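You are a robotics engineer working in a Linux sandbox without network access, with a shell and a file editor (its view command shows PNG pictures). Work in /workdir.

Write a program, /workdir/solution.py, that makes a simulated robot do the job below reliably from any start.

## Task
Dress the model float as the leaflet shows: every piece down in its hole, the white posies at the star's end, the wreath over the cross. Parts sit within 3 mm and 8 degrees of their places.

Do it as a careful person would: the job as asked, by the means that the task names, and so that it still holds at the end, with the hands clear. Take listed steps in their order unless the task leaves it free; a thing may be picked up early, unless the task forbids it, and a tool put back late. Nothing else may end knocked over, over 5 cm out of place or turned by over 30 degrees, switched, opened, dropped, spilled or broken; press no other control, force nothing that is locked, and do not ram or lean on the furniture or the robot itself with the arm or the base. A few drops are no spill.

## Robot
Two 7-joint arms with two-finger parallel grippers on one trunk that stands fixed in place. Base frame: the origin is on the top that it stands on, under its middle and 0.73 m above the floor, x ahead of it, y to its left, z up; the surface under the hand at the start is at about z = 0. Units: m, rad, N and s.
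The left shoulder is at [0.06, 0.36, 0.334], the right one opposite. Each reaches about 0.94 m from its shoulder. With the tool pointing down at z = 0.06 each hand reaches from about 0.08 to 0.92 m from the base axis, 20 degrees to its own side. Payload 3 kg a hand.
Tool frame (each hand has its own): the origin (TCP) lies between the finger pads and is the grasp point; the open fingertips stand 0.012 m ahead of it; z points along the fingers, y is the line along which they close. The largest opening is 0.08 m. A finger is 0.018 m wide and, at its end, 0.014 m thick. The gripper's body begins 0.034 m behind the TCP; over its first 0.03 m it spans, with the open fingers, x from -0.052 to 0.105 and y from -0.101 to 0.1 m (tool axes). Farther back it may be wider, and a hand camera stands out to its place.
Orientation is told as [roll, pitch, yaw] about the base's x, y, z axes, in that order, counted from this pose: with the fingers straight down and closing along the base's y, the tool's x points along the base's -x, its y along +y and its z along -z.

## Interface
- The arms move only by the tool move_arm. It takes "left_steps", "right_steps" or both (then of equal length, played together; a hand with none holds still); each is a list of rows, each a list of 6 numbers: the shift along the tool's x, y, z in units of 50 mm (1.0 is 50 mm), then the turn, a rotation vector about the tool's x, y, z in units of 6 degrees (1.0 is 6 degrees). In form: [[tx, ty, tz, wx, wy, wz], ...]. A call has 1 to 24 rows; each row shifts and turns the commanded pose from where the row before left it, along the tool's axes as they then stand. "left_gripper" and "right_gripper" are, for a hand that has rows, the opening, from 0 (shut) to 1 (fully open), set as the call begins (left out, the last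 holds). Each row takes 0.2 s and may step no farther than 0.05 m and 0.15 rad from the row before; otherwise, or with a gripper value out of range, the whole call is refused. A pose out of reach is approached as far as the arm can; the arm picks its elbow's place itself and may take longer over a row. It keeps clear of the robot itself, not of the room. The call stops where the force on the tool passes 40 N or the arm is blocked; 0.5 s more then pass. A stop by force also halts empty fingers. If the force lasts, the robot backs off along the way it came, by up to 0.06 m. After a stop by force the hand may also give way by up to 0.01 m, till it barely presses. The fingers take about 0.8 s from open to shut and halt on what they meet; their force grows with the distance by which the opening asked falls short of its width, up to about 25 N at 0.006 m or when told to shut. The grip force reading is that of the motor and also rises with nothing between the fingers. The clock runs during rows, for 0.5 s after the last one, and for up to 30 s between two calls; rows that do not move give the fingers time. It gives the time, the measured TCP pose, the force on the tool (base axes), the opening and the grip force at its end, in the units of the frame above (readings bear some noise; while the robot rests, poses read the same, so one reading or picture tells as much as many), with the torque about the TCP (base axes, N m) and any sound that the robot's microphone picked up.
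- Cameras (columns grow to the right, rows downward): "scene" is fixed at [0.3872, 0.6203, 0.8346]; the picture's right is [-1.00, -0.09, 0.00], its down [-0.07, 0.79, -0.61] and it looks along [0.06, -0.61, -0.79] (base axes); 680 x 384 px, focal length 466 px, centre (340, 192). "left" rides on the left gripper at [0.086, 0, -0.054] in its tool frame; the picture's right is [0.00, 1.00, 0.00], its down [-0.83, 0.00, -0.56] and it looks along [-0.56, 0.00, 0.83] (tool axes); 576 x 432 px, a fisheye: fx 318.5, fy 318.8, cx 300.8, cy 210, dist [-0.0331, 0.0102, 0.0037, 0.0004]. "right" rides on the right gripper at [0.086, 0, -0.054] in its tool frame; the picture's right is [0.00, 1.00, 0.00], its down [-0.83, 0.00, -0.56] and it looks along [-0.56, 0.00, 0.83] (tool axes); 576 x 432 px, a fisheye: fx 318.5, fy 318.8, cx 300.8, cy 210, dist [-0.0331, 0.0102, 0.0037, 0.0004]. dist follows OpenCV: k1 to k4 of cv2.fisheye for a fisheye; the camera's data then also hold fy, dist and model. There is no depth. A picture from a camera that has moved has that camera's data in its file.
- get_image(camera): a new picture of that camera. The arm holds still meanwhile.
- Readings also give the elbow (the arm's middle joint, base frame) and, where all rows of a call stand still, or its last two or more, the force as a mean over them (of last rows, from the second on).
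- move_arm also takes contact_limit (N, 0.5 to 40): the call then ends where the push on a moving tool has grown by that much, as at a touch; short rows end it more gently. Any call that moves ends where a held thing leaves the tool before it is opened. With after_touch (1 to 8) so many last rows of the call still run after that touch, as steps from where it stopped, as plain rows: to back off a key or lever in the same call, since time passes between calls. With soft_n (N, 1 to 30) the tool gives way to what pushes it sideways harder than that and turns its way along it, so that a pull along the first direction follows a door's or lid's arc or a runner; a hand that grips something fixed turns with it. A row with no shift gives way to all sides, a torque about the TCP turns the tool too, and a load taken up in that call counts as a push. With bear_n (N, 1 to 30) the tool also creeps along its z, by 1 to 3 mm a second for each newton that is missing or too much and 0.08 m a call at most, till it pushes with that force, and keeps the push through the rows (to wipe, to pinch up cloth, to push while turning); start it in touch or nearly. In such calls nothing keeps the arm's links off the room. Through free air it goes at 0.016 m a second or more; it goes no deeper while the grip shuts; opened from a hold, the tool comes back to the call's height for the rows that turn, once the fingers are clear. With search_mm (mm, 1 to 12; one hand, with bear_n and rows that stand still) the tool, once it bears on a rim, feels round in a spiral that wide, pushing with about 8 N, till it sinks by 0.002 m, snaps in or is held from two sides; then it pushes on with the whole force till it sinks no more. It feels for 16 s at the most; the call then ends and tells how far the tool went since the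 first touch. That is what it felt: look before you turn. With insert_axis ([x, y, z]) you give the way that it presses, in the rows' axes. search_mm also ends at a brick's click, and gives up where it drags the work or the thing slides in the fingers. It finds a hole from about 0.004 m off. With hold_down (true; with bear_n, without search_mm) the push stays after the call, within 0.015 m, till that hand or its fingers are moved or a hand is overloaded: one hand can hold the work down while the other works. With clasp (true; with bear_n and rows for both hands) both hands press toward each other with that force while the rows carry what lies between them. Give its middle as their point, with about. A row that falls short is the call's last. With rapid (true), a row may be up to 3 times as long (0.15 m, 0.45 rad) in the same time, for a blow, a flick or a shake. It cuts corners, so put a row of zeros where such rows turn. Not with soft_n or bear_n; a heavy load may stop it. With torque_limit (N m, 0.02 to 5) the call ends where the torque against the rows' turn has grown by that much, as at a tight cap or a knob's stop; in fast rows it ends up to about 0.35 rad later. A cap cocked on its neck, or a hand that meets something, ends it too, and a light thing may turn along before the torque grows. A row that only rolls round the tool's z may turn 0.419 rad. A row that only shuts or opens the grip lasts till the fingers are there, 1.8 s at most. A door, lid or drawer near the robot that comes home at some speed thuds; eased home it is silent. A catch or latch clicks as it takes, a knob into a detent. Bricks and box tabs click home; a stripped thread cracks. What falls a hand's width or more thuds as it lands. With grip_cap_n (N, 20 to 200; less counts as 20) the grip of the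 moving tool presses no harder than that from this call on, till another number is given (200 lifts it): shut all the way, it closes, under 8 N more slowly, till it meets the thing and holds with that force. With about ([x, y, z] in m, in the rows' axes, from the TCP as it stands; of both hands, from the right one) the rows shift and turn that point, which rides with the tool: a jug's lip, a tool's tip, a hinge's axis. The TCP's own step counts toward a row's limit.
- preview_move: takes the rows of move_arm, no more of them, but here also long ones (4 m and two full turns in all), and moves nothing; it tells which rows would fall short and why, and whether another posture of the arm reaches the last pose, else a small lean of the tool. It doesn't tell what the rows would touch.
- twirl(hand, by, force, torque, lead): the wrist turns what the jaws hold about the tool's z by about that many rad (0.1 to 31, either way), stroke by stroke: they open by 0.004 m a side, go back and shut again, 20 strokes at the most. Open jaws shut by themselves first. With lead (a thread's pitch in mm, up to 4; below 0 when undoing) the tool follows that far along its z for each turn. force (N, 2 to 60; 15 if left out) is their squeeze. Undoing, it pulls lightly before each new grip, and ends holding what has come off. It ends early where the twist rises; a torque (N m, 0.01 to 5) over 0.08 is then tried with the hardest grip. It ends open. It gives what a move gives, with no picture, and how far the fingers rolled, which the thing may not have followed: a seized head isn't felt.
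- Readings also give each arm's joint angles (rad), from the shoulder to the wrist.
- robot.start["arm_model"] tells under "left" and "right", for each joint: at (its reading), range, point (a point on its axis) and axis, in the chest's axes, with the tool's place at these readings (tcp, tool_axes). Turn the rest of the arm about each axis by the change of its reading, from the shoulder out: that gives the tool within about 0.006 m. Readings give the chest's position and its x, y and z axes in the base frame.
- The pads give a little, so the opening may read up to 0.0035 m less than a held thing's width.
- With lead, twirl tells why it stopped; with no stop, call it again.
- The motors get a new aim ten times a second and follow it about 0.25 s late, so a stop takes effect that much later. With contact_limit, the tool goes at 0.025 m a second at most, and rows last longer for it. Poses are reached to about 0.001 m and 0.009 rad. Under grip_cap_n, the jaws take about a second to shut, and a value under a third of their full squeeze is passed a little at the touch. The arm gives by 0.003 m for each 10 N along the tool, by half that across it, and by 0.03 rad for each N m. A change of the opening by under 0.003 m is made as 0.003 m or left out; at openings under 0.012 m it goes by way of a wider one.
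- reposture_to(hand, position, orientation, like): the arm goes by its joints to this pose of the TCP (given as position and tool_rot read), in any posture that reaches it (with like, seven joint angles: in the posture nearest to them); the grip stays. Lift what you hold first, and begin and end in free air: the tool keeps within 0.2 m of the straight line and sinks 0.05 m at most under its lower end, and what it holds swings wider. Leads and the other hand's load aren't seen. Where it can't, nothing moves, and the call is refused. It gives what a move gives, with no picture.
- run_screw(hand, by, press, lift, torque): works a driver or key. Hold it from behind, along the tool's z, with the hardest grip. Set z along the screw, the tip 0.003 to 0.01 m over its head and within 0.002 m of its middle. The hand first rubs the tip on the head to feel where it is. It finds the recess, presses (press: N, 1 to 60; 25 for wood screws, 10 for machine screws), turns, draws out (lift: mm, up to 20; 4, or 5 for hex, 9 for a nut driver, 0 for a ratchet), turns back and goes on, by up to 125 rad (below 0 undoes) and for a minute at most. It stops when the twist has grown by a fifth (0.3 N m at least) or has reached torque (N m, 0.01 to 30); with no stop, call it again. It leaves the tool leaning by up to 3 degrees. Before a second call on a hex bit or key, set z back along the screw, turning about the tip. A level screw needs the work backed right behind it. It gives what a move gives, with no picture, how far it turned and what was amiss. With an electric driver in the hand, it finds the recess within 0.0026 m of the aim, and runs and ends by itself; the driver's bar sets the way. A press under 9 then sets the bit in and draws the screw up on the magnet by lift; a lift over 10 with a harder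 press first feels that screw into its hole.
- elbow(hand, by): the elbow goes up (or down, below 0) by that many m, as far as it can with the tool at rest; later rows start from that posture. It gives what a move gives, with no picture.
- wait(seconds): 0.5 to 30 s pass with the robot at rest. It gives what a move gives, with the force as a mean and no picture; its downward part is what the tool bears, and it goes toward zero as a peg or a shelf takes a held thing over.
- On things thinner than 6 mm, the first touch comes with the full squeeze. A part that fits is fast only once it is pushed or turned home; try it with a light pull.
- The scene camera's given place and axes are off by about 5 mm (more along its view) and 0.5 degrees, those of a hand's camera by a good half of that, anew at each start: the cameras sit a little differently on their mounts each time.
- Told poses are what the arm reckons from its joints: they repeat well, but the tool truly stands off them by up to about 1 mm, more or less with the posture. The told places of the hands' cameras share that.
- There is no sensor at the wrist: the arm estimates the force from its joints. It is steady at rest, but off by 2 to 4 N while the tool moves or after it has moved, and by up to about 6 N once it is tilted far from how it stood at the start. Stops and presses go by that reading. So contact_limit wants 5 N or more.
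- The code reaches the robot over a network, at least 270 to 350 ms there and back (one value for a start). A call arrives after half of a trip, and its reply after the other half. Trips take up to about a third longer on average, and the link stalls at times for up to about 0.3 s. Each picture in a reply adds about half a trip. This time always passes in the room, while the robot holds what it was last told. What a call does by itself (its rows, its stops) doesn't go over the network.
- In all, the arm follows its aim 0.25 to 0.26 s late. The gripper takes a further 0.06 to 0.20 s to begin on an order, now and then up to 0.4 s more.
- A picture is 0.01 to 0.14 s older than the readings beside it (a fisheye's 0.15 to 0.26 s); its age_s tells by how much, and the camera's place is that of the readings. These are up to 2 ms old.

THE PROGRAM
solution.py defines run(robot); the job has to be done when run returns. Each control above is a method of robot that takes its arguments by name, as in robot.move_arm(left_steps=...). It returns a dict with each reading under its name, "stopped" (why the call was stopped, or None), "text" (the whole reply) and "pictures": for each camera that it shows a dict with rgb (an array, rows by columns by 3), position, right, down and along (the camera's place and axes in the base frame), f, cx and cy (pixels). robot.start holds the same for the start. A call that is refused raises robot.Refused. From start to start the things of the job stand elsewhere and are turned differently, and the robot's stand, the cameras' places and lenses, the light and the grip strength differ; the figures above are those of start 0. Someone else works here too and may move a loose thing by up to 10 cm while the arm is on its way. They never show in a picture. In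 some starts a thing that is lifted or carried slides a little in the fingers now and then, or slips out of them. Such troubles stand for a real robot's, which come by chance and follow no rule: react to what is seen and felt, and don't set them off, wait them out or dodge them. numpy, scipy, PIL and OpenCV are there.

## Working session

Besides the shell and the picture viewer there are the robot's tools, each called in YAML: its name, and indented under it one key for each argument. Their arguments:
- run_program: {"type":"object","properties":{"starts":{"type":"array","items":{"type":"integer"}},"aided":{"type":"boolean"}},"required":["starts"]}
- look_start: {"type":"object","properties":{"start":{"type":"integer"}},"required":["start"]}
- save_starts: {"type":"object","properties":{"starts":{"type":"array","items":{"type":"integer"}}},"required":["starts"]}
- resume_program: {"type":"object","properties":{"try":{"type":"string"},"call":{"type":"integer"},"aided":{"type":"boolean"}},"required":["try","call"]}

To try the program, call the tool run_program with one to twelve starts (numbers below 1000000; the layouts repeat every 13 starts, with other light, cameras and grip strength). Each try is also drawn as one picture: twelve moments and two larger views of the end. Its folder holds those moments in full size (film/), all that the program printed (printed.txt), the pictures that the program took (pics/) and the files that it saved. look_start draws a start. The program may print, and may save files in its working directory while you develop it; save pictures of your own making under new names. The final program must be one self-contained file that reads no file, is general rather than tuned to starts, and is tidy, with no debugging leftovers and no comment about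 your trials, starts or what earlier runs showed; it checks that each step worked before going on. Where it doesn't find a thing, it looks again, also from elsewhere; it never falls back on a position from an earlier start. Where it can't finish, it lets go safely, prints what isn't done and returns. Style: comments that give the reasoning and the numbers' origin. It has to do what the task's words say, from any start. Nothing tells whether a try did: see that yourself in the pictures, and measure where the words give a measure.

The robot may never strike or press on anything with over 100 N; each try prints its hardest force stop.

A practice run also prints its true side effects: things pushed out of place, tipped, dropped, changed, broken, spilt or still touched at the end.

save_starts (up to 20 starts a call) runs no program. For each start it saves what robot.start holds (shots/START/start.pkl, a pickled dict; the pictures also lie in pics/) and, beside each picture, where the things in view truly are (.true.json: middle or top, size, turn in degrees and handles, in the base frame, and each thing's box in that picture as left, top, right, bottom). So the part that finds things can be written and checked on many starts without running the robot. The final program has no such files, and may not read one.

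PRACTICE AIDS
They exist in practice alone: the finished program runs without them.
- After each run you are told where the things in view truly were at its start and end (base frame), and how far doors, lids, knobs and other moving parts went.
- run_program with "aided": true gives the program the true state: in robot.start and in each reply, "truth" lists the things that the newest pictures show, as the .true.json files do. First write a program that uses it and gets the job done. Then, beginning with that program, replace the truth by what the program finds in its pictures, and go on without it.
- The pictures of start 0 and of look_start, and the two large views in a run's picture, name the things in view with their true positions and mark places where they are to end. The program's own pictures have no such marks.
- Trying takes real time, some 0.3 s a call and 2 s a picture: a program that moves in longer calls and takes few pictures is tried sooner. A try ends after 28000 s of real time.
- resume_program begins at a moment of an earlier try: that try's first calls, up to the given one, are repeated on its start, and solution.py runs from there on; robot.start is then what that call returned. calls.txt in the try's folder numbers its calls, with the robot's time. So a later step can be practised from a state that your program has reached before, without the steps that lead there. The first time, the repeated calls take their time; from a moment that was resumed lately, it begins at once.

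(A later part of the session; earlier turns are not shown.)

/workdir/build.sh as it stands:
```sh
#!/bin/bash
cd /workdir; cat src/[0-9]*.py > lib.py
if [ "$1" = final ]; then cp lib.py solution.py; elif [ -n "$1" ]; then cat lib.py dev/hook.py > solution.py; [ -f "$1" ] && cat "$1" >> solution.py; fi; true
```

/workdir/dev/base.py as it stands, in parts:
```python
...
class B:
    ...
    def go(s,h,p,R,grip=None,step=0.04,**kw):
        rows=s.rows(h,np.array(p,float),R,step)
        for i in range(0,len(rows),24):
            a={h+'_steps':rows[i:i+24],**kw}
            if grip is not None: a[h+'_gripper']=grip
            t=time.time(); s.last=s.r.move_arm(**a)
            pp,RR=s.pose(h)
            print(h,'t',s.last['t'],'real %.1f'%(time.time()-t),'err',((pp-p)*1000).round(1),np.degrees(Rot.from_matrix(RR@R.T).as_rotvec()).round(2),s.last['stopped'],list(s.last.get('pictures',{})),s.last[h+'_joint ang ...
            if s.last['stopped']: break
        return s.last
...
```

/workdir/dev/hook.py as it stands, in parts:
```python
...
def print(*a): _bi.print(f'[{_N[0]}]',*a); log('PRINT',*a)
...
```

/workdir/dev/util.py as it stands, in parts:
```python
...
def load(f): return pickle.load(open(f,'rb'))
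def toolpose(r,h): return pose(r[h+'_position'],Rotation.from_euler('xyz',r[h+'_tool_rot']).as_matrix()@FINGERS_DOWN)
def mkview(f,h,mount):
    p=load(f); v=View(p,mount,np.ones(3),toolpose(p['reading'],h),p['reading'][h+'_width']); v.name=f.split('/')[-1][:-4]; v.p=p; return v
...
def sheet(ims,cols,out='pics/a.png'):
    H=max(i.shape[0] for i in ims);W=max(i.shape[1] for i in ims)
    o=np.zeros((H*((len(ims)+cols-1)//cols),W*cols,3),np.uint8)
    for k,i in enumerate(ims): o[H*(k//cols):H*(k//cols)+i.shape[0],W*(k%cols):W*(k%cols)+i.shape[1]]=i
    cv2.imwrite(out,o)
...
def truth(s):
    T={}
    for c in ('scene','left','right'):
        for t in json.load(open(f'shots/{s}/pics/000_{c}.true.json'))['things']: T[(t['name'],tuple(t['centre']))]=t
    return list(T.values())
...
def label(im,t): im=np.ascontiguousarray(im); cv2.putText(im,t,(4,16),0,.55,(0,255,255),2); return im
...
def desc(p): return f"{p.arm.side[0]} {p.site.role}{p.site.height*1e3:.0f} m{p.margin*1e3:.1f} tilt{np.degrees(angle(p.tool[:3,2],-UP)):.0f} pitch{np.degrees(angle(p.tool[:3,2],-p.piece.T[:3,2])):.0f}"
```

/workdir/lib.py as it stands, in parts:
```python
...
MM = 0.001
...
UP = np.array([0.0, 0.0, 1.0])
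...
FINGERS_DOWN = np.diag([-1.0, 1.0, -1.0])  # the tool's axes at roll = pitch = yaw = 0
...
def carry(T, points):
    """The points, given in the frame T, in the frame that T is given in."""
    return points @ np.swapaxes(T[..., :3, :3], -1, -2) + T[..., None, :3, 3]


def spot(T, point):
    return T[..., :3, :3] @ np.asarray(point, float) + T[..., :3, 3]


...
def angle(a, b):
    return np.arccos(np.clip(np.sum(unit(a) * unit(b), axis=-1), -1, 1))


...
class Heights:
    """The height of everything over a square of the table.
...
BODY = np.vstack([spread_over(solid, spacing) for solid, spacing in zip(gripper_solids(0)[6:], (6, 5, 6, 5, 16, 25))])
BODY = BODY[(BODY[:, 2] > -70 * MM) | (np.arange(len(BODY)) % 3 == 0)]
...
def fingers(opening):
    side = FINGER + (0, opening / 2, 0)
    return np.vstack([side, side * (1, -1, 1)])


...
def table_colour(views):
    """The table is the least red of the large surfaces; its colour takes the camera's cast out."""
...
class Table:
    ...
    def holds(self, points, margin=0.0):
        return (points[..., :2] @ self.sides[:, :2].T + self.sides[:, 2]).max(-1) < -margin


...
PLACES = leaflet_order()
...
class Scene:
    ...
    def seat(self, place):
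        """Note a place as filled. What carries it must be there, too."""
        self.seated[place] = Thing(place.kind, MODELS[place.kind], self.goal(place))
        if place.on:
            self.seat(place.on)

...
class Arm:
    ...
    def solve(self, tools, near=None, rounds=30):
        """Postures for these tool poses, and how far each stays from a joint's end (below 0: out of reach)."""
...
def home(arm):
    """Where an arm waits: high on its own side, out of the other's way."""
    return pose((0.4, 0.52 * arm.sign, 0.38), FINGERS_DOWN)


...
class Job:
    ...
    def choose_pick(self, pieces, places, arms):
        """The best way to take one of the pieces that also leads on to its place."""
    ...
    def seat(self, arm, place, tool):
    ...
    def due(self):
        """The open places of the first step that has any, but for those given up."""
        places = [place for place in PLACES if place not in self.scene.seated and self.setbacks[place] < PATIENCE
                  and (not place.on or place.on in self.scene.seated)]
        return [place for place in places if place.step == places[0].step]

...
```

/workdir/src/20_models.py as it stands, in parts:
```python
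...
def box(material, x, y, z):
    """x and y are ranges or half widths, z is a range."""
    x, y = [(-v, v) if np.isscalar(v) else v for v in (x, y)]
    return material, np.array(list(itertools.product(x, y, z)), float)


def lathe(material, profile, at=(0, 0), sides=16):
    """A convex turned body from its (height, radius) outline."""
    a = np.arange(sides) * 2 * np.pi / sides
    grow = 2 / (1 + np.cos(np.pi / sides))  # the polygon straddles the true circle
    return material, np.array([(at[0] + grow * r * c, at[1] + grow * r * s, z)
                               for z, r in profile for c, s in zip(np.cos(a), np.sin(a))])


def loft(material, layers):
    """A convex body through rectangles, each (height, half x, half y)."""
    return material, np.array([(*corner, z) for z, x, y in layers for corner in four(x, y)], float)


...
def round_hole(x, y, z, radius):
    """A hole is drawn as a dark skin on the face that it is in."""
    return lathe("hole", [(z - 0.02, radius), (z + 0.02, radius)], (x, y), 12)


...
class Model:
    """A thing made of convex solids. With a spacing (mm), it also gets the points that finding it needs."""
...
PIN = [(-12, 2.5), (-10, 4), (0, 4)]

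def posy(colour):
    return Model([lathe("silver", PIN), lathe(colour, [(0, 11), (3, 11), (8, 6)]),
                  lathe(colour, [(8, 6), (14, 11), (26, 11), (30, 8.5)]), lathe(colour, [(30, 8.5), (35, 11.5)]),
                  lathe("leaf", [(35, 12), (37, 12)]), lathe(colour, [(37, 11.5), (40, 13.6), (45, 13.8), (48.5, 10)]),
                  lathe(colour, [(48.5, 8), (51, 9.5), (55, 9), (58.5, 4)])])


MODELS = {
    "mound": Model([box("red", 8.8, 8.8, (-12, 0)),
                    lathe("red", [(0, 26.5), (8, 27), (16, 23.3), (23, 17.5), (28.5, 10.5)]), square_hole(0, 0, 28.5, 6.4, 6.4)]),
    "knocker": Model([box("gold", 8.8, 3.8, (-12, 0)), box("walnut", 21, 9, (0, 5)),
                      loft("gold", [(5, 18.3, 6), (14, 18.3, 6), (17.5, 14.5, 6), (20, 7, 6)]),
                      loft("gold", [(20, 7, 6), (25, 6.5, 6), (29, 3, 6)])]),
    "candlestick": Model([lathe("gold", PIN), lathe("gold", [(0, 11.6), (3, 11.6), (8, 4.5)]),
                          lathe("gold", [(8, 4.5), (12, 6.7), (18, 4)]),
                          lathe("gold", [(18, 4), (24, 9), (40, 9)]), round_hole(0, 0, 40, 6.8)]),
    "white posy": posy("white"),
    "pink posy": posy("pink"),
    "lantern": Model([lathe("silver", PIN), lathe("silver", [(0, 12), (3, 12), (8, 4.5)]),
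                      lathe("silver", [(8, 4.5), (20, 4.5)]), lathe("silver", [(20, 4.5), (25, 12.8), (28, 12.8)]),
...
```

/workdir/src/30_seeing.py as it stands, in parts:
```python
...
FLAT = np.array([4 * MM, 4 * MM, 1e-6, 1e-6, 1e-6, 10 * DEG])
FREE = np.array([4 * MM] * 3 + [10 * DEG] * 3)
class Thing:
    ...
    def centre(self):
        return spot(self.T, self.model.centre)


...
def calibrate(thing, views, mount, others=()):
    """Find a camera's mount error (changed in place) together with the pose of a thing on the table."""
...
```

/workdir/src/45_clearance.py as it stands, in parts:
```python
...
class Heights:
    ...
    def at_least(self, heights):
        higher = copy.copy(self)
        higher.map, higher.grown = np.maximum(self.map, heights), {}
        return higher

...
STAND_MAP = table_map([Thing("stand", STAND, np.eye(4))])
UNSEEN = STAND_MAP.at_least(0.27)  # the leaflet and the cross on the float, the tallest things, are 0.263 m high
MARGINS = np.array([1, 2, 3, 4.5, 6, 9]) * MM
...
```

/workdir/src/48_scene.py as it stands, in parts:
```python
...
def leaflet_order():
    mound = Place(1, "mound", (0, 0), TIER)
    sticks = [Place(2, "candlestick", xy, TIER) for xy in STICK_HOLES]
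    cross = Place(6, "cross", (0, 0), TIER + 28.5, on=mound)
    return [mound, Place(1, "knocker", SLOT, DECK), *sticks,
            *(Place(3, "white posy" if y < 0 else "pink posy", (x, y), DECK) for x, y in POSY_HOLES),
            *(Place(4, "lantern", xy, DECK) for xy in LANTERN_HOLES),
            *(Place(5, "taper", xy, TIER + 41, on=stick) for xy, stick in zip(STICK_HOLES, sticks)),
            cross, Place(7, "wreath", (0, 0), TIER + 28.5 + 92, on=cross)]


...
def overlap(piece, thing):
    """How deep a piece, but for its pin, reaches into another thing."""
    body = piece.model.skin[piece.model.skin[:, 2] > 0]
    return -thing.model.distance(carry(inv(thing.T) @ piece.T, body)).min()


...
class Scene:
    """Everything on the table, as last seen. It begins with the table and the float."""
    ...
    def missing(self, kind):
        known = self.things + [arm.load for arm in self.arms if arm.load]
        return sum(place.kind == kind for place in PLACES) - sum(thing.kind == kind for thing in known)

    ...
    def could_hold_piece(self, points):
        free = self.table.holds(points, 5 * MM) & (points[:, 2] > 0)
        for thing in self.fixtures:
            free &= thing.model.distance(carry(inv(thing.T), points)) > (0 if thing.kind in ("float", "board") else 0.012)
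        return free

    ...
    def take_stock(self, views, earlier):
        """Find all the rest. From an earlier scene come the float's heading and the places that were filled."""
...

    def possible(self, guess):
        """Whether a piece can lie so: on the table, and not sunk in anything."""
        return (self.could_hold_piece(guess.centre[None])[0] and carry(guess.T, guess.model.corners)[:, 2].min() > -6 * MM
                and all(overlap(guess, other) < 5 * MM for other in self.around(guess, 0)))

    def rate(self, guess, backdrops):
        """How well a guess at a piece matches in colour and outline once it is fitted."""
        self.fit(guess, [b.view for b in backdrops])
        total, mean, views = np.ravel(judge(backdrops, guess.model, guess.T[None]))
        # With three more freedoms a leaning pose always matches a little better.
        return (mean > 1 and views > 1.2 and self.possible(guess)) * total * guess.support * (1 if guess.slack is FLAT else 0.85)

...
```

```bash
cd /workdir && ls runs && ls /tmp/*.pkl && cat dev/p1.py dev/f2.py dev/f3.py && nproc && free -m
```

```text
002_start1
003_start9
004_start9
006_start9
007_start0
007_start1
007_start2
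007_start3
008_start10
008_start11
008_start12
008_start22
008_start4
008_start5
008_start6
008_start7
008_start8
009_start3
009_start9
010_start7
011_start7
/tmp/found0.pkl
/tmp/found1.pkl
/tmp/found10.pkl
/tmp/found11.pkl
/tmp/found12.pkl
/tmp/found2.pkl
/tmp/found22.pkl
/tmp/found3.pkl
/tmp/found4.pkl
/tmp/found5.pkl
/tmp/found6.pkl
/tmp/found7.pkl
/tmp/found8.pkl
/tmp/prep0.pkl
/tmp/prep1.pkl
/tmp/prep10.pkl
/tmp/prep11.pkl
/tmp/prep12.pkl
/tmp/prep2.pkl
/tmp/prep22.pkl
/tmp/prep3.pkl
/tmp/prep4.pkl
/tmp/prep5.pkl
/tmp/prep6.pkl
/tmp/prep7.pkl
/tmp/prep8.pkl
from dev.util import *
import sys
class Rb: pass
def arms_of(s):
    r=Rb(); r.start=load(f'shots/{s}/start.pkl'); rd=dict(r.start); L,R=Arm(r,'left',rd),Arm(r,'right',rd); L.other,R.other=R,L; return L,R
def desc(p): return f"{p.arm.side[0]} {p.site.role}{p.site.height*1e3:.0f} m{p.margin*1e3:.1f} tilt{np.degrees(angle(p.tool[:3,2],-UP)):.0f} pitch{np.degrees(angle(p.tool[:3,2],-p.piece.T[:3,2])):.0f}"
if __name__=='__main__':
  for s in map(int,sys.argv[1:]):
    S,V=load(f'/tmp/found{s}.pkl'); A=arms_of(s); t0=time.process_time()
    S.float.T=load('dev/cal.pkl')[s]['right'][1]
    for t in S.loose: t.model=MODELS[t.kind]
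    for place in PLACES:
        goal=S.float.T@place.T; wide=Heights(S.things,(.4,0),.8,.005); near=Heights(S.things,goal[:3,3],.24,MM)
        cands=[p for p in S.loose if p.kind==place.kind]
        picks=sorted((k for p in cands for k in list_picks(p,[t for t in S.things if t is not p],A,wide)),key=lambda k:-k.merit)
        ok=None; seen=set()
        for k in picks:
            key=(k.arm.side,id(k.site),*np.round(k.load.T[:3,2],1),round(k.load.T[2,3]*300))
            if key in seen: continue
            seen.add(key)
            if k.site.role=='head': ok=plan_place(k.arm,k.load,k.site.width,goal,near,wide) is not None
            elif k.site.role=='foot': ok=bool(plan_handover(k.arm,k.load,k.site.width,wide))
            else: ok=True
            if ok: break
        p=k.piece if ok else cands[0]; tilt=np.degrees(angle(p.T[:3,2],UP))
        if not ok or k.margin<.004 or tilt>5 or 'pitch0' not in desc(k): print(s,place.kind,(p.centre*1e3).round(),'tilt %.0f'%tilt,desc(k) if ok else f'NONE ({len(picks)} picks, {len(seen)} tried)',len(seen))
        S.loose.remove(p); S.seated[place]=Thing(place.kind,p.model,goal)
    print('   t',round(time.process_time()-t0))
from dev.util import *
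import sys
def prep(s):
    M={h:np.eye(4) for h in('left','right')}
    VV={h:[mkview(f,h,M[h]) for f in sorted(glob.glob(f'{SURV[s]}/{h[0]}[0-5].pkl'))] for h in M}
    for h in M:
        w=table_colour(VV[h])
        for v in VV[h]: v.white=w
    V=VV['right']+VV['left']; S=Scene()
    S.table=Table([Backdrop(v) for v in V])
    S.float=find_fixture([Backdrop(v,S.table,[S.stand]) for v in V[::2]],'float',FLOAT)
    for h in M: calibrate(S.float,VV[h],M[h])
    B=[Backdrop(v,S.table,S.fixtures) for v in V]
    for k in('board','board','leaflet'):
        m=BOARD if k=='board' else LEAFLET
        T=find_fixture(B,k,m)
        if k=='board': T.T=Fit(m,T.T,V,FLAT*2,others=S.fixtures,spreads=(6,4,2,1)).T; S.boards.append(T)
        else: S.leaflet=T
        for b in B: b.paint(T)
    return S,V,B
if __name__=='__main__':
  for s in map(int,sys.argv[1:]):
    x=prep(s); pickle.dump(x,open(f'/tmp/prep{s}.pkl','wb')); print(s,[(b.T[:2,3]*1e3,yaw(b.T).round(1)) for b in x[0].boards])
from dev.util import *
import sys
def report(s,S,verbose=True):
    TR=[t for t in truth(s) if t['name'] in KIND]; used=set(); out=[]
    for p in S.loose:
        d=[np.linalg.norm(p.centre-t['centre']) for t in TR]; k=int(np.argmin(d)); t=TR[k]
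        tilt=np.degrees(angle(p.T[:3,2],UP))
        if d[k]<.02: used.add(k); e=(p.centre-t['centre'])*1e3; bad=KIND[t['name']]!=p.kind or np.abs(e).max()>3 or abs(tilt-t['tilt'])>8; x=f"{'**' if bad else ''} {KIND[t['name']]} {e.round(1)} tilt{t['tilt']}"
        else: x='(no truth)'; bad=tilt>8
        if verbose or bad: print('  %-12s'%p.kind,(p.centre*1e3).round(),'tilt %.0f'%tilt,np.round(p.score,1),x)
    print(s,'missing',{k:S.missing(k) for k in MODELS if S.missing(k)},'unmatched truth',[(t['name'],t['centre']) for k,t in enumerate(TR) if k not in used],'lowest',np.sort([p.score[0] for p in S.loose])[:3])
if __name__=='__main__':
  for s in map(int,sys.argv[2:]):
    S,V,B=load(f'/tmp/prep{s}.pkl'); t0=time.process_time(); S.find_pieces(B); print('t %.1f'%(time.process_time()-t0),end=' '); report(s,S,sys.argv[1]=='v'); pickle.dump((S,V),open(f'/tmp/found{s}.pkl','wb'))
2
               total        used        free      shared  buff/cache   available
Mem:            3984         288        3751          13         137        3696
Swap:              0           0           0
```

View /workdir/start0/pics/000_scene.png

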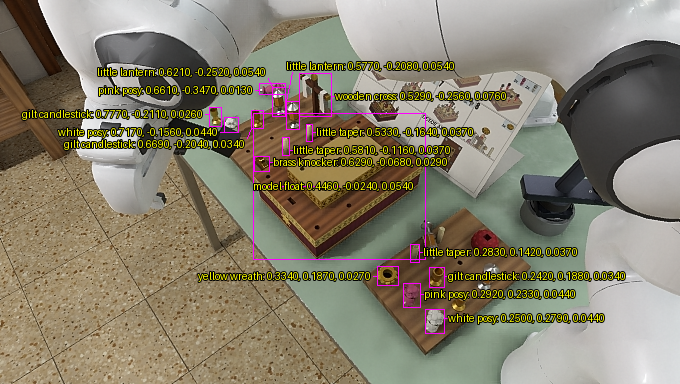

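```bash
cd /workdir && cat > /tmp/e1.py <<'EOF'
from dev.sub import *
f='src/20_models.py'
cut(f,'def posy(colour):','MODELS = {','''def posy(colour):
    return Model([lathe("silver", PIN), lathe(colour, [(0, 10.7), (3, 10.7), (8, 6)]),
                  lathe(colour, [(8, 6), (13, 11), (26, 11), (30, 8.5)]), lathe(colour, [(30, 8.5), (35, 11.5)]),
                  lathe("leaf", [(35, 12), (37, 12)]), lathe(colour, [(37, 11.5), (40, 14), (46, 14), (48.5, 10)]),
                  lathe(colour, [(48.5, 8), (51, 9.5), (55, 9), (58.5, 4)])])


''')
cut(f,'    "knocker": Model(','    "white posy"','''    "knocker": Model([box("gold", 8.8, 3.8, (-12, 0)), box("walnut", 21, 9, (0, 5)),
                      loft("gold", [(5, 18.3, 6), (13, 18.3, 6), (15.5, 14.5, 6), (18.4, 7, 6)]),
                      loft("gold", [(18.4, 7, 6), (25, 6.5, 6), (28, 3.5, 6)])]),
    "candlestick": Model([lathe("gold", PIN), lathe("gold", [(0, 11.6), (4, 11.6), (9, 4.5)]),
                          lathe("gold", [(9, 4.5), (12, 7.4), (18, 4)]),
                          lathe("gold", [(18, 4), (23.4, 9.3), (40.5, 9.3)]), round_hole(0, 0, 40.5, 7.1)]),
''')
cut(f,'    "lantern": Model(','    "taper"','''    "lantern": Model([lathe("silver", PIN), lathe("silver", [(0, 12), (3, 12), (9, 4.5)]),
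                      lathe("silver", [(9, 4.5), (20, 4.5)]), lathe("silver", [(20, 4.5), (24.7, 12.8), (27, 12.8)]),
                      lathe("amber", [(27, 12.3), (56, 12.3)]), lathe("silver", [(56, 14.2), (61, 14.2), (71, 2.3)]),
                      lathe("silver", [(71, 2), (75, 3.2), (79, 0.6)], sides=8)]),
''')
EOF
python /tmp/e1.py && grep -n "taper" -r runs/011_start7/printed.txt | head; python - <<'EOF'
import json,glob
for s in (0,7):
    for t in json.load(open(f'/workdir/shots/{s}/pics/000_scene.true.json'))['things']: print(s,{k:v for k,v in t.items() if k!='box'})
EOF
cat runs/011_start7/printed.txt | head -40; ls runs/011_start7 | head -20
```

```text
0 {'name': 'model float', 'centre': [0.446, -0.024, 0.054], 'size': [0.21, 0.3, 0.108], 'yaw': 136.0, 'tilt': 0, 'foot_top_z': [0.0, 0.108]}
0 {'name': 'white posy', 'centre': [0.717, -0.156, 0.044], 'size': [0.03, 0.03, 0.072], 'yaw': 135.0, 'tilt': 0, 'foot_top_z': [0.008, 0.08]}
0 {'name': 'pink posy', 'centre': [0.661, -0.347, 0.013], 'size': [0.03, 0.03, 0.072], 'yaw': 97.0, 'tilt': 85, 'foot_top_z': [-0.009, 0.034]}
0 {'name': 'brass knocker', 'centre': [0.629, -0.068, 0.029], 'size': [0.042, 0.018, 0.041], 'yaw': 135.0, 'tilt': 0, 'foot_top_z': [0.008, 0.049]}
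0 {'name': 'gilt candlestick', 'centre': [0.669, -0.204, 0.034], 'size': [0.024, 0.024, 0.052], 'yaw': 135.0, 'tilt': 0, 'foot_top_z': [0.008, 0.06]}
0 {'name': 'gilt candlestick', 'centre': [0.777, -0.211, 0.026], 'size': [0.024, 0.024, 0.052], 'yaw': 21.0, 'tilt': 0, 'foot_top_z': [0.0, 0.052]}
0 {'name': 'little taper', 'centre': [0.581, -0.116, 0.037], 'size': [0.012, 0.012, 0.061], 'yaw': 135.0, 'tilt': 0, 'foot_top_z': [0.006, 0.067]}
0 {'name': 'little lantern', 'centre': [0.621, -0.252, 0.054], 'size': [0.026, 0.026, 0.091], 'yaw': 135.0, 'tilt': 0, 'foot_top_z': [0.008, 0.099]}
0 {'name': 'little lantern', 'centre': [0.577, -0.208, 0.054], 'size': [0.026, 0.026, 0.091], 'yaw': 135.0, 'tilt': 0, 'foot_top_z': [0.008, 0.099]}
0 {'name': 'little taper', 'centre': [0.533, -0.164, 0.037], 'size': [0.012, 0.012, 0.061], 'yaw': 135.0, 'tilt': 0, 'foot_top_z': [0.006, 0.067]}
0 {'name': 'wooden cross', 'centre': [0.529, -0.256, 0.076], 'size': [0.108, 0.014, 0.14], 'yaw': 135.0, 'tilt': 0, 'foot_top_z': [0.006, 0.146]}
0 {'name': 'yellow wreath', 'centre': [0.334, 0.187, 0.027], 'size': [0.04, 0.04, 0.014], 'yaw': 132.0, 'tilt': 0, 'foot_top_z': [0.02, 0.034]}
0 {'name': 'pink posy', 'centre': [0.292, 0.233, 0.044], 'size': [0.03, 0.03, 0.072], 'yaw': 132.0, 'tilt': 0, 'foot_top_z': [0.008, 0.08]}
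0 {'name': 'white posy', 'centre': [0.25, 0.279, 0.044], 'size': [0.03, 0.03, 0.072], 'yaw': 132.0, 'tilt': 0, 'foot_top_z': [0.008, 0.08]}
0 {'name': 'little taper', 'centre': [0.283, 0.142, 0.037], 'size': [0.012, 0.012, 0.061], 'yaw': 132.0, 'tilt': 0, 'foot_top_z': [0.006, 0.067]}
0 {'name': 'gilt candlestick', 'centre': [0.242, 0.188, 0.034], 'size': [0.024, 0.024, 0.052], 'yaw': 132.0, 'tilt': 0, 'foot_top_z': [0.008, 0.06]}
7 {'name': 'model float', 'centre': [0.42, 0.043, 0.054], 'size': [0.21, 0.3, 0.108], 'yaw': 132.0, 'tilt': 0, 'foot_top_z': [0.0, 0.108]}
7 {'name': 'white posy', 'centre': [0.732, -0.217, 0.013], 'size': [0.03, 0.03, 0.072], 'yaw': 134.0, 'tilt': 85, 'foot_top_z': [-0.009, 0.034]}
7 {'name': 'pink posy', 'centre': [0.666, -0.123, 0.044], 'size': [0.03, 0.03, 0.072], 'yaw': 138.0, 'tilt': 0, 'foot_top_z': [0.008, 0.08]}
7 {'name': 'brass knocker', 'centre': [0.62, -0.082, 0.029], 'size': [0.042, 0.018, 0.041], 'yaw': 138.0, 'tilt': 0, 'foot_top_z': [0.008, 0.049]}
7 {'name': 'gilt candlestick', 'centre': [0.67, -0.313, 0.026], 'size': [0.024, 0.024, 0.052], 'yaw': -131.0, 'tilt': 0, 'foot_top_z': [0.0, 0.052]}
7 {'name': 'gilt candlestick', 'centre': [0.696, -0.248, 0.026], 'size': [0.024, 0.024, 0.052], 'yaw': 165.0, 'tilt': 0, 'foot_top_z': [0.0, 0.052]}
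7 {'name': 'little taper', 'centre': [0.574, -0.132, 0.037], 'size': [0.012, 0.012, 0.061], 'yaw': 138.0, 'tilt': 0, 'foot_top_z': [0.006, 0.067]}
7 {'name': 'little lantern', 'centre': [0.621, -0.266, 0.054], 'size': [0.026, 0.026, 0.091], 'yaw': 138.0, 'tilt': 0, 'foot_top_z': [0.008, 0.099]}
7 {'name': 'little lantern', 'centre': [0.575, -0.224, 0.054], 'size': [0.026, 0.026, 0.091], 'yaw': 138.0, 'tilt': 0, 'foot_top_z': [0.008, 0.099]}
7 {'name': 'little taper', 'centre': [0.529, -0.183, 0.037], 'size': [0.012, 0.012, 0.061], 'yaw': 138.0, 'tilt': 0, 'foot_top_z': [0.006, 0.067]}
7 {'name': 'wooden cross', 'centre': [0.53, -0.275, 0.076], 'size': [0.108, 0.014, 0.14], 'yaw': 138.0, 'tilt': 0, 'foot_top_z': [0.006, 0.146]}
7 {'name': 'yellow wreath', 'centre': [0.356, 0.205, 0.027], 'size': [0.04, 0.04, 0.014], 'yaw': 135.0, 'tilt': 0, 'foot_top_z': [0.02, 0.034]}
7 {'name': 'pink posy', 'centre': [0.313, 0.249, 0.044], 'size': [0.03, 0.03, 0.072], 'yaw': 135.0, 'tilt': 0, 'foot_top_z': [0.008, 0.08]}
7 {'name': 'white posy', 'centre': [0.269, 0.293, 0.044], 'size': [0.03, 0.03, 0.072], 'yaw': 135.0, 'tilt': 0, 'foot_top_z': [0.008, 0.08]}
7 {'name': 'little taper', 'centre': [0.308, 0.157, 0.037], 'size': [0.012, 0.012, 0.061], 'yaw': 135.0, 'tilt': 0, 'foot_top_z': [0.006, 0.067]}
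7 {'name': 'gilt candlestick', 'centre': [0.264, 0.201, 0.034], 'size': [0.024, 0.024, 0.052], 'yaw': 135.0, 'tilt': 0, 'foot_top_z': [0.008, 0.06]}
[64] no way to take mound
[105] no way to take candlestick
[171] Setback: the white posy isn't where it was.
[204] Setback: the white posy isn't where it was.
[230] no way to take white posy
[253] Setback: the lantern doesn't go into its place.
[293] Setback: the lantern doesn't go into its place.
[321] Setback: the right hand didn't get to its aim: it fell short of its aim.
[399] Setback: the right hand didn't get to its aim: it fell short of its aim.
[399] Setback: the right hand didn't get to its aim: there is no clear way.
[399] Setback: the right hand didn't get to its aim: there is no clear way.
[399] Setback: the right hand didn't get to its aim: there is no clear way.
[399] Setback: the right hand didn't get to its aim: there is no clear way.
[399] Setback: the right hand didn't get to its aim: there is no clear way.
[399] Setback: the right hand didn't get to its aim: there is no clear way.
[399] Setback: the right hand didn't get to its aim: there is no clear way.
[399] Setback: the right hand didn't get to its aim: there is no clear way.
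[399] Setback: the right hand didn't get to its aim: there is no clear way.
[399] Setback: the right hand didn't get to its aim: there is no clear way.
[399] Setback: the right hand didn't get to its aim: there is no clear way.
[399] Setback: the right hand didn't get to its aim: there is no clear way.
[399] Setback: the right hand didn't get to its aim: there is no clear way.
[399] Setback: the right hand didn't get to its aim: there is no clear way.
[399] Setback: the right hand didn't get to its aim: there is no clear way.
[399] Setback: the right hand didn't get to its aim: there is no clear way.
[399] Setback: the right hand didn't get to its aim: there is no clear way.
[399] Setback: the right hand didn't get to its aim: there is no clear way.
[399] Setback: the right hand didn't get to its aim: there is no clear way.
[399] Setback: the right hand didn't get to its aim: there is no clear way.
[399] Setback: the right hand didn't get to its aim: there is no clear way.
[399] Setback: the right hand didn't get to its aim: there is no clear way.
[399] Setback: the right hand didn't get to its aim: there is no clear way.
[399] Setback: the right hand didn't get to its aim: there is no clear way.
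[399] Setback: the right hand didn't get to its aim: there is no clear way.
[399] Setback: the right hand didn't get to its aim: there is no clear way.
[399] Setback: the right hand didn't get to its aim: there is no clear way.
[399] Setback: the right hand didn't get to its aim: there is no clear way.
[399] Setback: the right hand didn't get to its aim: there is no clear way.
[399] Setback: the right hand didn't get to its aim: there is no clear way.
[399] Setback: the right hand didn't get to its aim: there is no clear way.
calls.txt
film
film.png
log.txt
pics
printed.txt
solution.py
v001.pkl
v002.pkl
v003.pkl
v004.pkl
v005.pkl
v006.pkl
v007.pkl
v008.pkl
v009.pkl
v010.pkl
v011.pkl
v012.pkl
v013.pkl
```

```bash
cd /workdir && cat > /tmp/e2.py <<'EOF'
from dev.sub import *
f='src/20_models.py'
sub(f,'(23.4, 9.3), (40.5, 9.3)]), round_hole(0, 0, 40.5, 7.1)','(23.4, 9.3), (40, 9.3)]), round_hole(0, 0, 40, 7.1)')
f='src/48_scene.py'
sub(f,'TIER + 41, on=stick','TIER + 40, on=stick')
sub(f,'''        free = self.table.holds(points, 5 * MM) & (points[:, 2] > 0)
''','''        free = self.table.holds(points, 5 * MM) & (points[:, 2] > 0) & (points[:, 2] < TALLEST)
''')
cut(f,'    def possible(self, guess):','    def rate(','''    def possible(self, guess):
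        """Whether a piece can lie so: over the table, resting on something, and not sunk in anything."""
        lowest, around = carry(guess.T, guess.model.corners)[:, 2].min(), self.around(guess, 0)
        deepest = max([overlap(guess, other) for other in around], default=-1)
        return (self.could_hold_piece(guess.centre[None])[0] and lowest > -6 * MM
                and (lowest < 6 * MM or deepest > -6 * MM) and deepest < 5 * MM)

''')
f='src/45_clearance.py'
sub(f,'UNSEEN = STAND_MAP.at_least(0.27)  # the leaflet and the cross on the float, the tallest things, are 0.263 m high','''TALLEST = 0.27  # the leaflet and the cross on the float are 0.263 m high
UNSEEN = STAND_MAP.at_least(TALLEST)''')
EOF
python /tmp/e2.py; cat > dev/f3.py <<'EOF'
# rebuild scenes offline from the saved surveys: python -m dev.f3 v|q starts
from dev.util import *
import sys
def arms_of(s):
    r=Rb(); r.start=load(f'shots/{s}/start.pkl'); J=Job(r); return J
def report(s,S,verbose=True):
    TR=[t for t in truth(s) if t['name'] in KIND]; used=set(); out=[]
    for p in S.loose:
        d=[np.linalg.norm(p.centre-t['centre']) for t in TR]; k=int(np.argmin(d)); t=TR[k]
        tilt=np.degrees(angle(p.T[:3,2],UP))
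        if d[k]<.02: used.add(k); e=(p.centre-t['centre'])*1e3; bad=KIND[t['name']]!=p.kind or np.abs(e).max()>3 or abs(tilt-t['tilt'])>8; x=f"{'**' if bad else ''} {KIND[t['name']]} {e.round(1)} tilt{t['tilt']}"
        else: x='(no truth)'; bad=tilt>8
        if verbose or bad or p.slack is FREE: print('  %-12s'%p.kind,(p.centre*1e3).round(),'tilt %.0f'%tilt,'FREE' if p.slack is FREE else '','%.2f'%p.support,x)
    print(s,'missing',{k:S.missing(k) for k in MODELS if S.missing(k)},'unmatched truth',[(t['name'],t['centre']) for k,t in enumerate(TR) if k not in used],'lowest',np.sort([p.support for p in S.loose])[:3])
def build(s):
    J=arms_of(s); VV={}
    for a in J.arms:
        VV[a]=[mkview(f,a.side,a.mount) for f in sorted(glob.glob(f'{SURV[s]}/{a.side[0]}[0-5].pkl'))]
        a.white[:]=table_colour(VV[a])
        for v in VV[a]: v.white=a.white
    V=[v for a in J.arms for v in VV[a]]; S=Scene(V,J.arms)
    for a in J.arms[::-1]: calibrate(S.float,VV[a],a.mount)
    S.take_stock(V,None); return S,V
def save(s,S):
    pickle.dump((S.table,[(t.kind,t.T,t.slack is FLAT) for t in S.things]),open(f'dev/scene{s}.pkl','wb'))
def job_of(s):
    J=arms_of(s); table,th=load(f'dev/scene{s}.pkl'); th=[Thing(k,ALL[k],T,FLAT if f else FREE) for k,T,f in th]
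    S=Scene.__new__(Scene); S.arms=J.arms; g=lambda k:[t for t in th if t.kind==k]
    S.stand,S.float,S.boards,S.leaflet=g('stand')[0],g('float')[0],g('board'),(g('leaflet')+[None])[0]
    S.table=table; S.loose=[t for t in th if t.kind in MODELS]; S.seated={}; J.scene=S
    for a in J.arms:
        q=a.solve(home(a)[None])[0][0]; put(a,home(a),q)
    return J
def put(a,T,q):
    a.readings[a.side+'_position']=T[:3,3]; a.readings[a.side+'_tool_rot']=Rotation.from_matrix(T[:3,:3]@FINGERS_DOWN).as_euler('xyz'); a.readings[a.side+'_joint angles']=q
STARTS=[0,1,2,3,4,5,6,7,8,22,10,11,12]
if __name__=='__main__':
  for s in list(map(int,sys.argv[2:])) or STARTS:
    t0=time.process_time(); S,V=build(s); print('t %.1f'%(time.process_time()-t0),end=' '); report(s,S,sys.argv[1]=='v'); save(s,S)
EOF
./build.sh; export OMP_NUM_THREADS=1 OPENBLAS_NUM_THREADS=1; (python -m dev.f3 q 0 1 2 3 4 5 6 > /tmp/a.txt 2>&1 &  python -m dev.f3 q 7 8 22 10 11 12 > /tmp/b.txt 2>&1; wait); cat /tmp/a.txt /tmp/b.txt
```

```text
t 14.1   lantern      [252. 102.  31.] tilt 91 FREE 0.57 (no truth)
0 missing {} unmatched truth [] lowest [0.54 0.55 0.55]
t 16.2   candlestick  [254.  38.  23.] tilt 20 FREE 0.42 (no truth)
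1 missing {} unmatched truth [] lowest [0.42 0.52 0.54]
t 19.5   lantern      [113. 218.  13.] tilt 99 FREE 0.50 (no truth)
  candlestick  [151. 276.  11.] tilt 94  0.50 (no truth)
2 missing {} unmatched truth [] lowest [0.43 0.5  0.5 ]
t 17.7   lantern      [211. 322.  12.] tilt 91 FREE 0.59 (no truth)
3 missing {} unmatched truth [] lowest [0.56 0.59 0.61]
t 17.8   lantern      [ 453. -159.   46.] tilt 30 FREE 0.68 ** lantern [-2.5  1.6  4.8] tilt30
4 missing {} unmatched truth [] lowest [0.47 0.52 0.55]
t 19.0   lantern      [107. 228.  14.] tilt 100 FREE 0.55 (no truth)
5 missing {} unmatched truth [] lowest [0.52 0.55 0.59]
t 20.0   white posy   [299.  72.  27.] tilt 48 FREE 0.76  white posy [-0.7  0.3 -0. ] tilt47
6 missing {'lantern': 1} unmatched truth [] lowest [0.56 0.57 0.6 ]
t 14.6 7 missing {} unmatched truth [] lowest [0.52 0.54 0.59]
t 18.8   mound        [ 55. 168.  22.] tilt 34  0.70 (no truth)
  pink posy    [ 652. -295.   20.] tilt 102 FREE 0.74  pink posy [-2.   0.4  0.5] tilt103
8 missing {} unmatched truth [] lowest [0.49 0.55 0.55]
t 15.0   lantern      [120. 205.  12.] tilt 99 FREE 0.59 (no truth)
  candlestick  [131. 263.  11.] tilt 94  0.68 (no truth)
22 missing {} unmatched truth [] lowest [0.55 0.56 0.58]
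t 18.5   lantern      [127. 221.  13.] tilt 92 FREE 0.63 (no truth)
  lantern      [ 460. -163.   51.] tilt 25 FREE 0.67 ** lantern [-1.6  1.4  4.2] tilt24
10 missing {} unmatched truth [] lowest [0.59 0.63 0.64]
t 15.2   candlestick  [145. 264.  11.] tilt 94  0.61 (no truth)
11 missing {} unmatched truth [] lowest [0.54 0.56 0.57]
t 19.4   lantern      [121. 203.  13.] tilt 88  0.58 (no truth)
  candlestick  [171. 293.  11.] tilt 94  0.63 (no truth)
12 missing {} unmatched truth [] lowest [0.51 0.52 0.57]
```

```bash
cd /workdir && cat > dev/p1.py <<'EOF'
# planning-level feasibility over the saved scenes
from dev.f3 import *
if __name__=='__main__':
  for s in list(map(int,sys.argv[1:])) or STARTS:
    J=job_of(s); S=J.scene; t0=time.process_time()
    while places:=J.due():
        cands=[p for p in S.loose if any(p.kind==q.kind for q in places)]
        if not cands: print(s,'missing',places[0].kind); S.seat(places[0]); continue
        k=J.choose_pick(cands,places,J.arms)
        p=k.piece if k else cands[0]; tilt=np.degrees(angle(p.T[:3,2],UP))
        if not k or k.margin<.003 or tilt>5 or k.site.role!='head': print(s,p.kind,(p.centre*1e3).round(),'tilt %.0f'%tilt,desc(k) if k else 'NONE')
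        S.loose.remove(p); S.seat([q for q in places if q.kind==p.kind][0])
    print('   t',round(time.process_time()-t0))
EOF
export OMP_NUM_THREADS=1 OPENBLAS_NUM_THREADS=1; (python -m dev.p1 0 1 2 3 4 5 6 > /tmp/a.txt 2>&1 &  python -m dev.p1 7 8 22 10 11 12 > /tmp/b.txt 2>&1; wait); cat /tmp/a.txt /tmp/b.txt
```

```text
0 pink posy [ 662. -345.   12.] tilt 85 r foot17 m9.0 tilt20 pitch105
0 lantern [252. 102.  31.] tilt 91 r foot2 m4.5 tilt6 pitch90
0 taper [ 535. -162.   36.] tilt 0 NONE
   t 50
1 candlestick [254.  38.  23.] tilt 20 l head31 m3.0 tilt15 pitch20
1 candlestick [ 572. -385.   11.] tilt 94 r foot2 m9.0 tilt5 pitch90
1 pink posy [ 649. -330.   12.] tilt 85 r foot17 m9.0 tilt6 pitch90
1 white posy [ 685. -254.   12.] tilt 85 NONE
   t 49
2 knocker [690.  -5.   9.] tilt 97 r foot-2 m9.0 tilt7 pitch90
2 candlestick [151. 276.  11.] tilt 94 NONE
2 white posy [ 684. -295.   12.] tilt 85 r foot17 m9.0 tilt20 pitch105
2 pink posy [ 658. -346.   12.] tilt 85 r foot17 m9.0 tilt6 pitch90
2 lantern [113. 218.  13.] tilt 99 NONE
   t 43
3 knocker [750. -69.   9.] tilt 97 r foot-2 m9.0 tilt7 pitch90
3 pink posy [ 743. -239.   12.] tilt 85 r foot17 m9.0 tilt6 pitch90
3 white posy [ 639. -334.   12.] tilt 85 r foot17 m9.0 tilt20 pitch105
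3 lantern [211. 322.  12.] tilt 91 NONE
   t 43
4 pink posy [ 599. -369.   12.] tilt 85 r head45 m9.0 tilt35 pitch50
4 white posy [259. 386.  12.] tilt 85 l head45 m9.0 tilt35 pitch50
4 white posy [ 663. -297.   12.] tilt 85 r foot17 m4.5 tilt20 pitch105
4 lantern [ 453. -159.   46.] tilt 30 NONE
   t 43
5 knocker [547. -67.   9.] tilt 97 NONE
5 white posy [ 656. -314.   12.] tilt 85 r head45 m9.0 tilt35 pitch50
5 pink posy [ 787. -206.   12.] tilt 85 r foot17 m9.0 tilt6 pitch90
5 lantern [107. 228.  14.] tilt 100 r foot23 m4.5 tilt10 pitch105
   t 39
6 knocker [575. -25.   9.] tilt 97 NONE
6 pink posy [363. 316.  12.] tilt 85 l head45 m9.0 tilt35 pitch50
6 white posy [299.  72.  27.] tilt 48 NONE
6 pink posy [ 703. -238.   12.] tilt 85 NONE
6 missing lantern
   t 38
7 white posy [ 730. -215.   12.] tilt 85 r other24 m6.0 tilt6 pitch90
   t 45
8 mound [ 55. 168.  22.] tilt 34 NONE
8 knocker [555. -54.   9.] tilt 97 NONE
8 white posy [ 748. -219.   12.] tilt 85 r head45 m9.0 tilt35 pitch50
8 pink posy [ 652. -295.   20.] tilt 102 r foot17 m4.5 tilt20 pitch90
   t 50
22 candlestick [ 730. -255.   11.] tilt 94 r foot2 m9.0 tilt5 pitch90
22 candlestick [131. 263.  11.] tilt 94 NONE
22 lantern [120. 205.  12.] tilt 99 NONE
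   t 47
10 knocker [753. -60.   9.] tilt 97 r foot-2 m9.0 tilt7 pitch90
10 white posy [ 793. -168.   12.] tilt 85 r foot17 m6.0 tilt6 pitch90
10 pink posy [ 676. -269.   12.] tilt 85 r other24 m6.0 tilt6 pitch90
10 lantern [127. 221.  13.] tilt 92 NONE
10 lantern [ 460. -163.   51.] tilt 25 NONE
   t 45
11 knocker [708. -35.   9.] tilt 97 NONE
11 candlestick [145. 264.  11.] tilt 94 NONE
11 pink posy [339. 323.  12.] tilt 85 l head45 m9.0 tilt35 pitch50
   t 50
12 knocker [743. -84.   9.] tilt 97 NONE
12 candlestick [171. 293.  11.] tilt 94 r foot2 m3.0 tilt12 pitch105
12 candlestick [ 57. 184.  11.] tilt 94 NONE
12 white posy [352. 314.  12.] tilt 85 l head45 m9.0 tilt35 pitch50
12 white posy [ 659. -298.   12.] tilt 85 r head45 m9.0 tilt35 pitch50
12 pink posy [ 651. -384.   12.] tilt 85 r head45 m9.0 tilt35 pitch50
12 lantern [121. 203.  13.] tilt 88 NONE
   t 41
```

```bash
cd /workdir && cat > dev/p3.py <<'EOF'
from dev.f3 import *
def hmap(things,c,piece=None,half=.17,tools=(),op=.03):
    H=Heights(things,c,half,MM).map; im=cv2.applyColorMap(np.clip(H/.16*255,0,255).astype(np.uint8),cv2.COLORMAP_TURBO); im[H==0]=(60,60,60)
    px=lambda p:((p[...,:2]-c[:2]+half)/MM).astype(int)
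    if piece is not None:
        m=Heights([piece],c,half,MM).map>0; im[m]=(255,255,255); u=px(spot(piece.T,(0,0,-.008))); cv2.circle(im,(u[1],u[0]),3,(0,0,255),-1)
    for T in tools:
        for u in px(carry(T,np.vstack([BODY[BODY[:,2]>-.06][::2],fingers(op)[::3]]))):
            if 0<=min(u) and max(u)<len(im): im[u[0],u[1]]=(255,0,255)
    return np.ascontiguousarray(im[::-1,::-1])
CASES=[(0,535,-162),(1,685,-254),(2,111,219),(2,151,276),(3,211,325),(4,454,-159),(5,547,-66),(6,575,-24),(6,300,71),(6,704,-238),(8,54,167),(8,555,-54),(22,131,263),(22,120,204),(10,127,221),(10,460,-163),(11,708,-35),(11,145,264),(12,743,-84),(12,57,184),(12,120,203),(7,731,-215),(10,676,-269),(0,252,102)]
def stage(s,x,y):
    J=job_of(s); S=J.scene
    p=min(S.loose,key=lambda t:np.linalg.norm(t.centre[:2]*1e3-(x,y))); kinds=[pl.kind for pl in PLACES]
    for pl in PLACES[:kinds.index(p.kind)]:
        c=[t for t in S.loose if t.kind==pl.kind]
        if c: S.loose.remove(c[0])
        S.seat(pl)
    return J,p
if __name__=='__main__':
    ims=[]
    for c in CASES:
        J,p=stage(*c); ims.append(label(hmap(J.scene.things,p.centre,p,half=.15),f'{c[0]} {p.kind}'))
    sheet(ims,6)
EOF
export OMP_NUM_THREADS=1 OPENBLAS_NUM_THREADS=1; python -m dev.p3
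```

```text
(no output)
```

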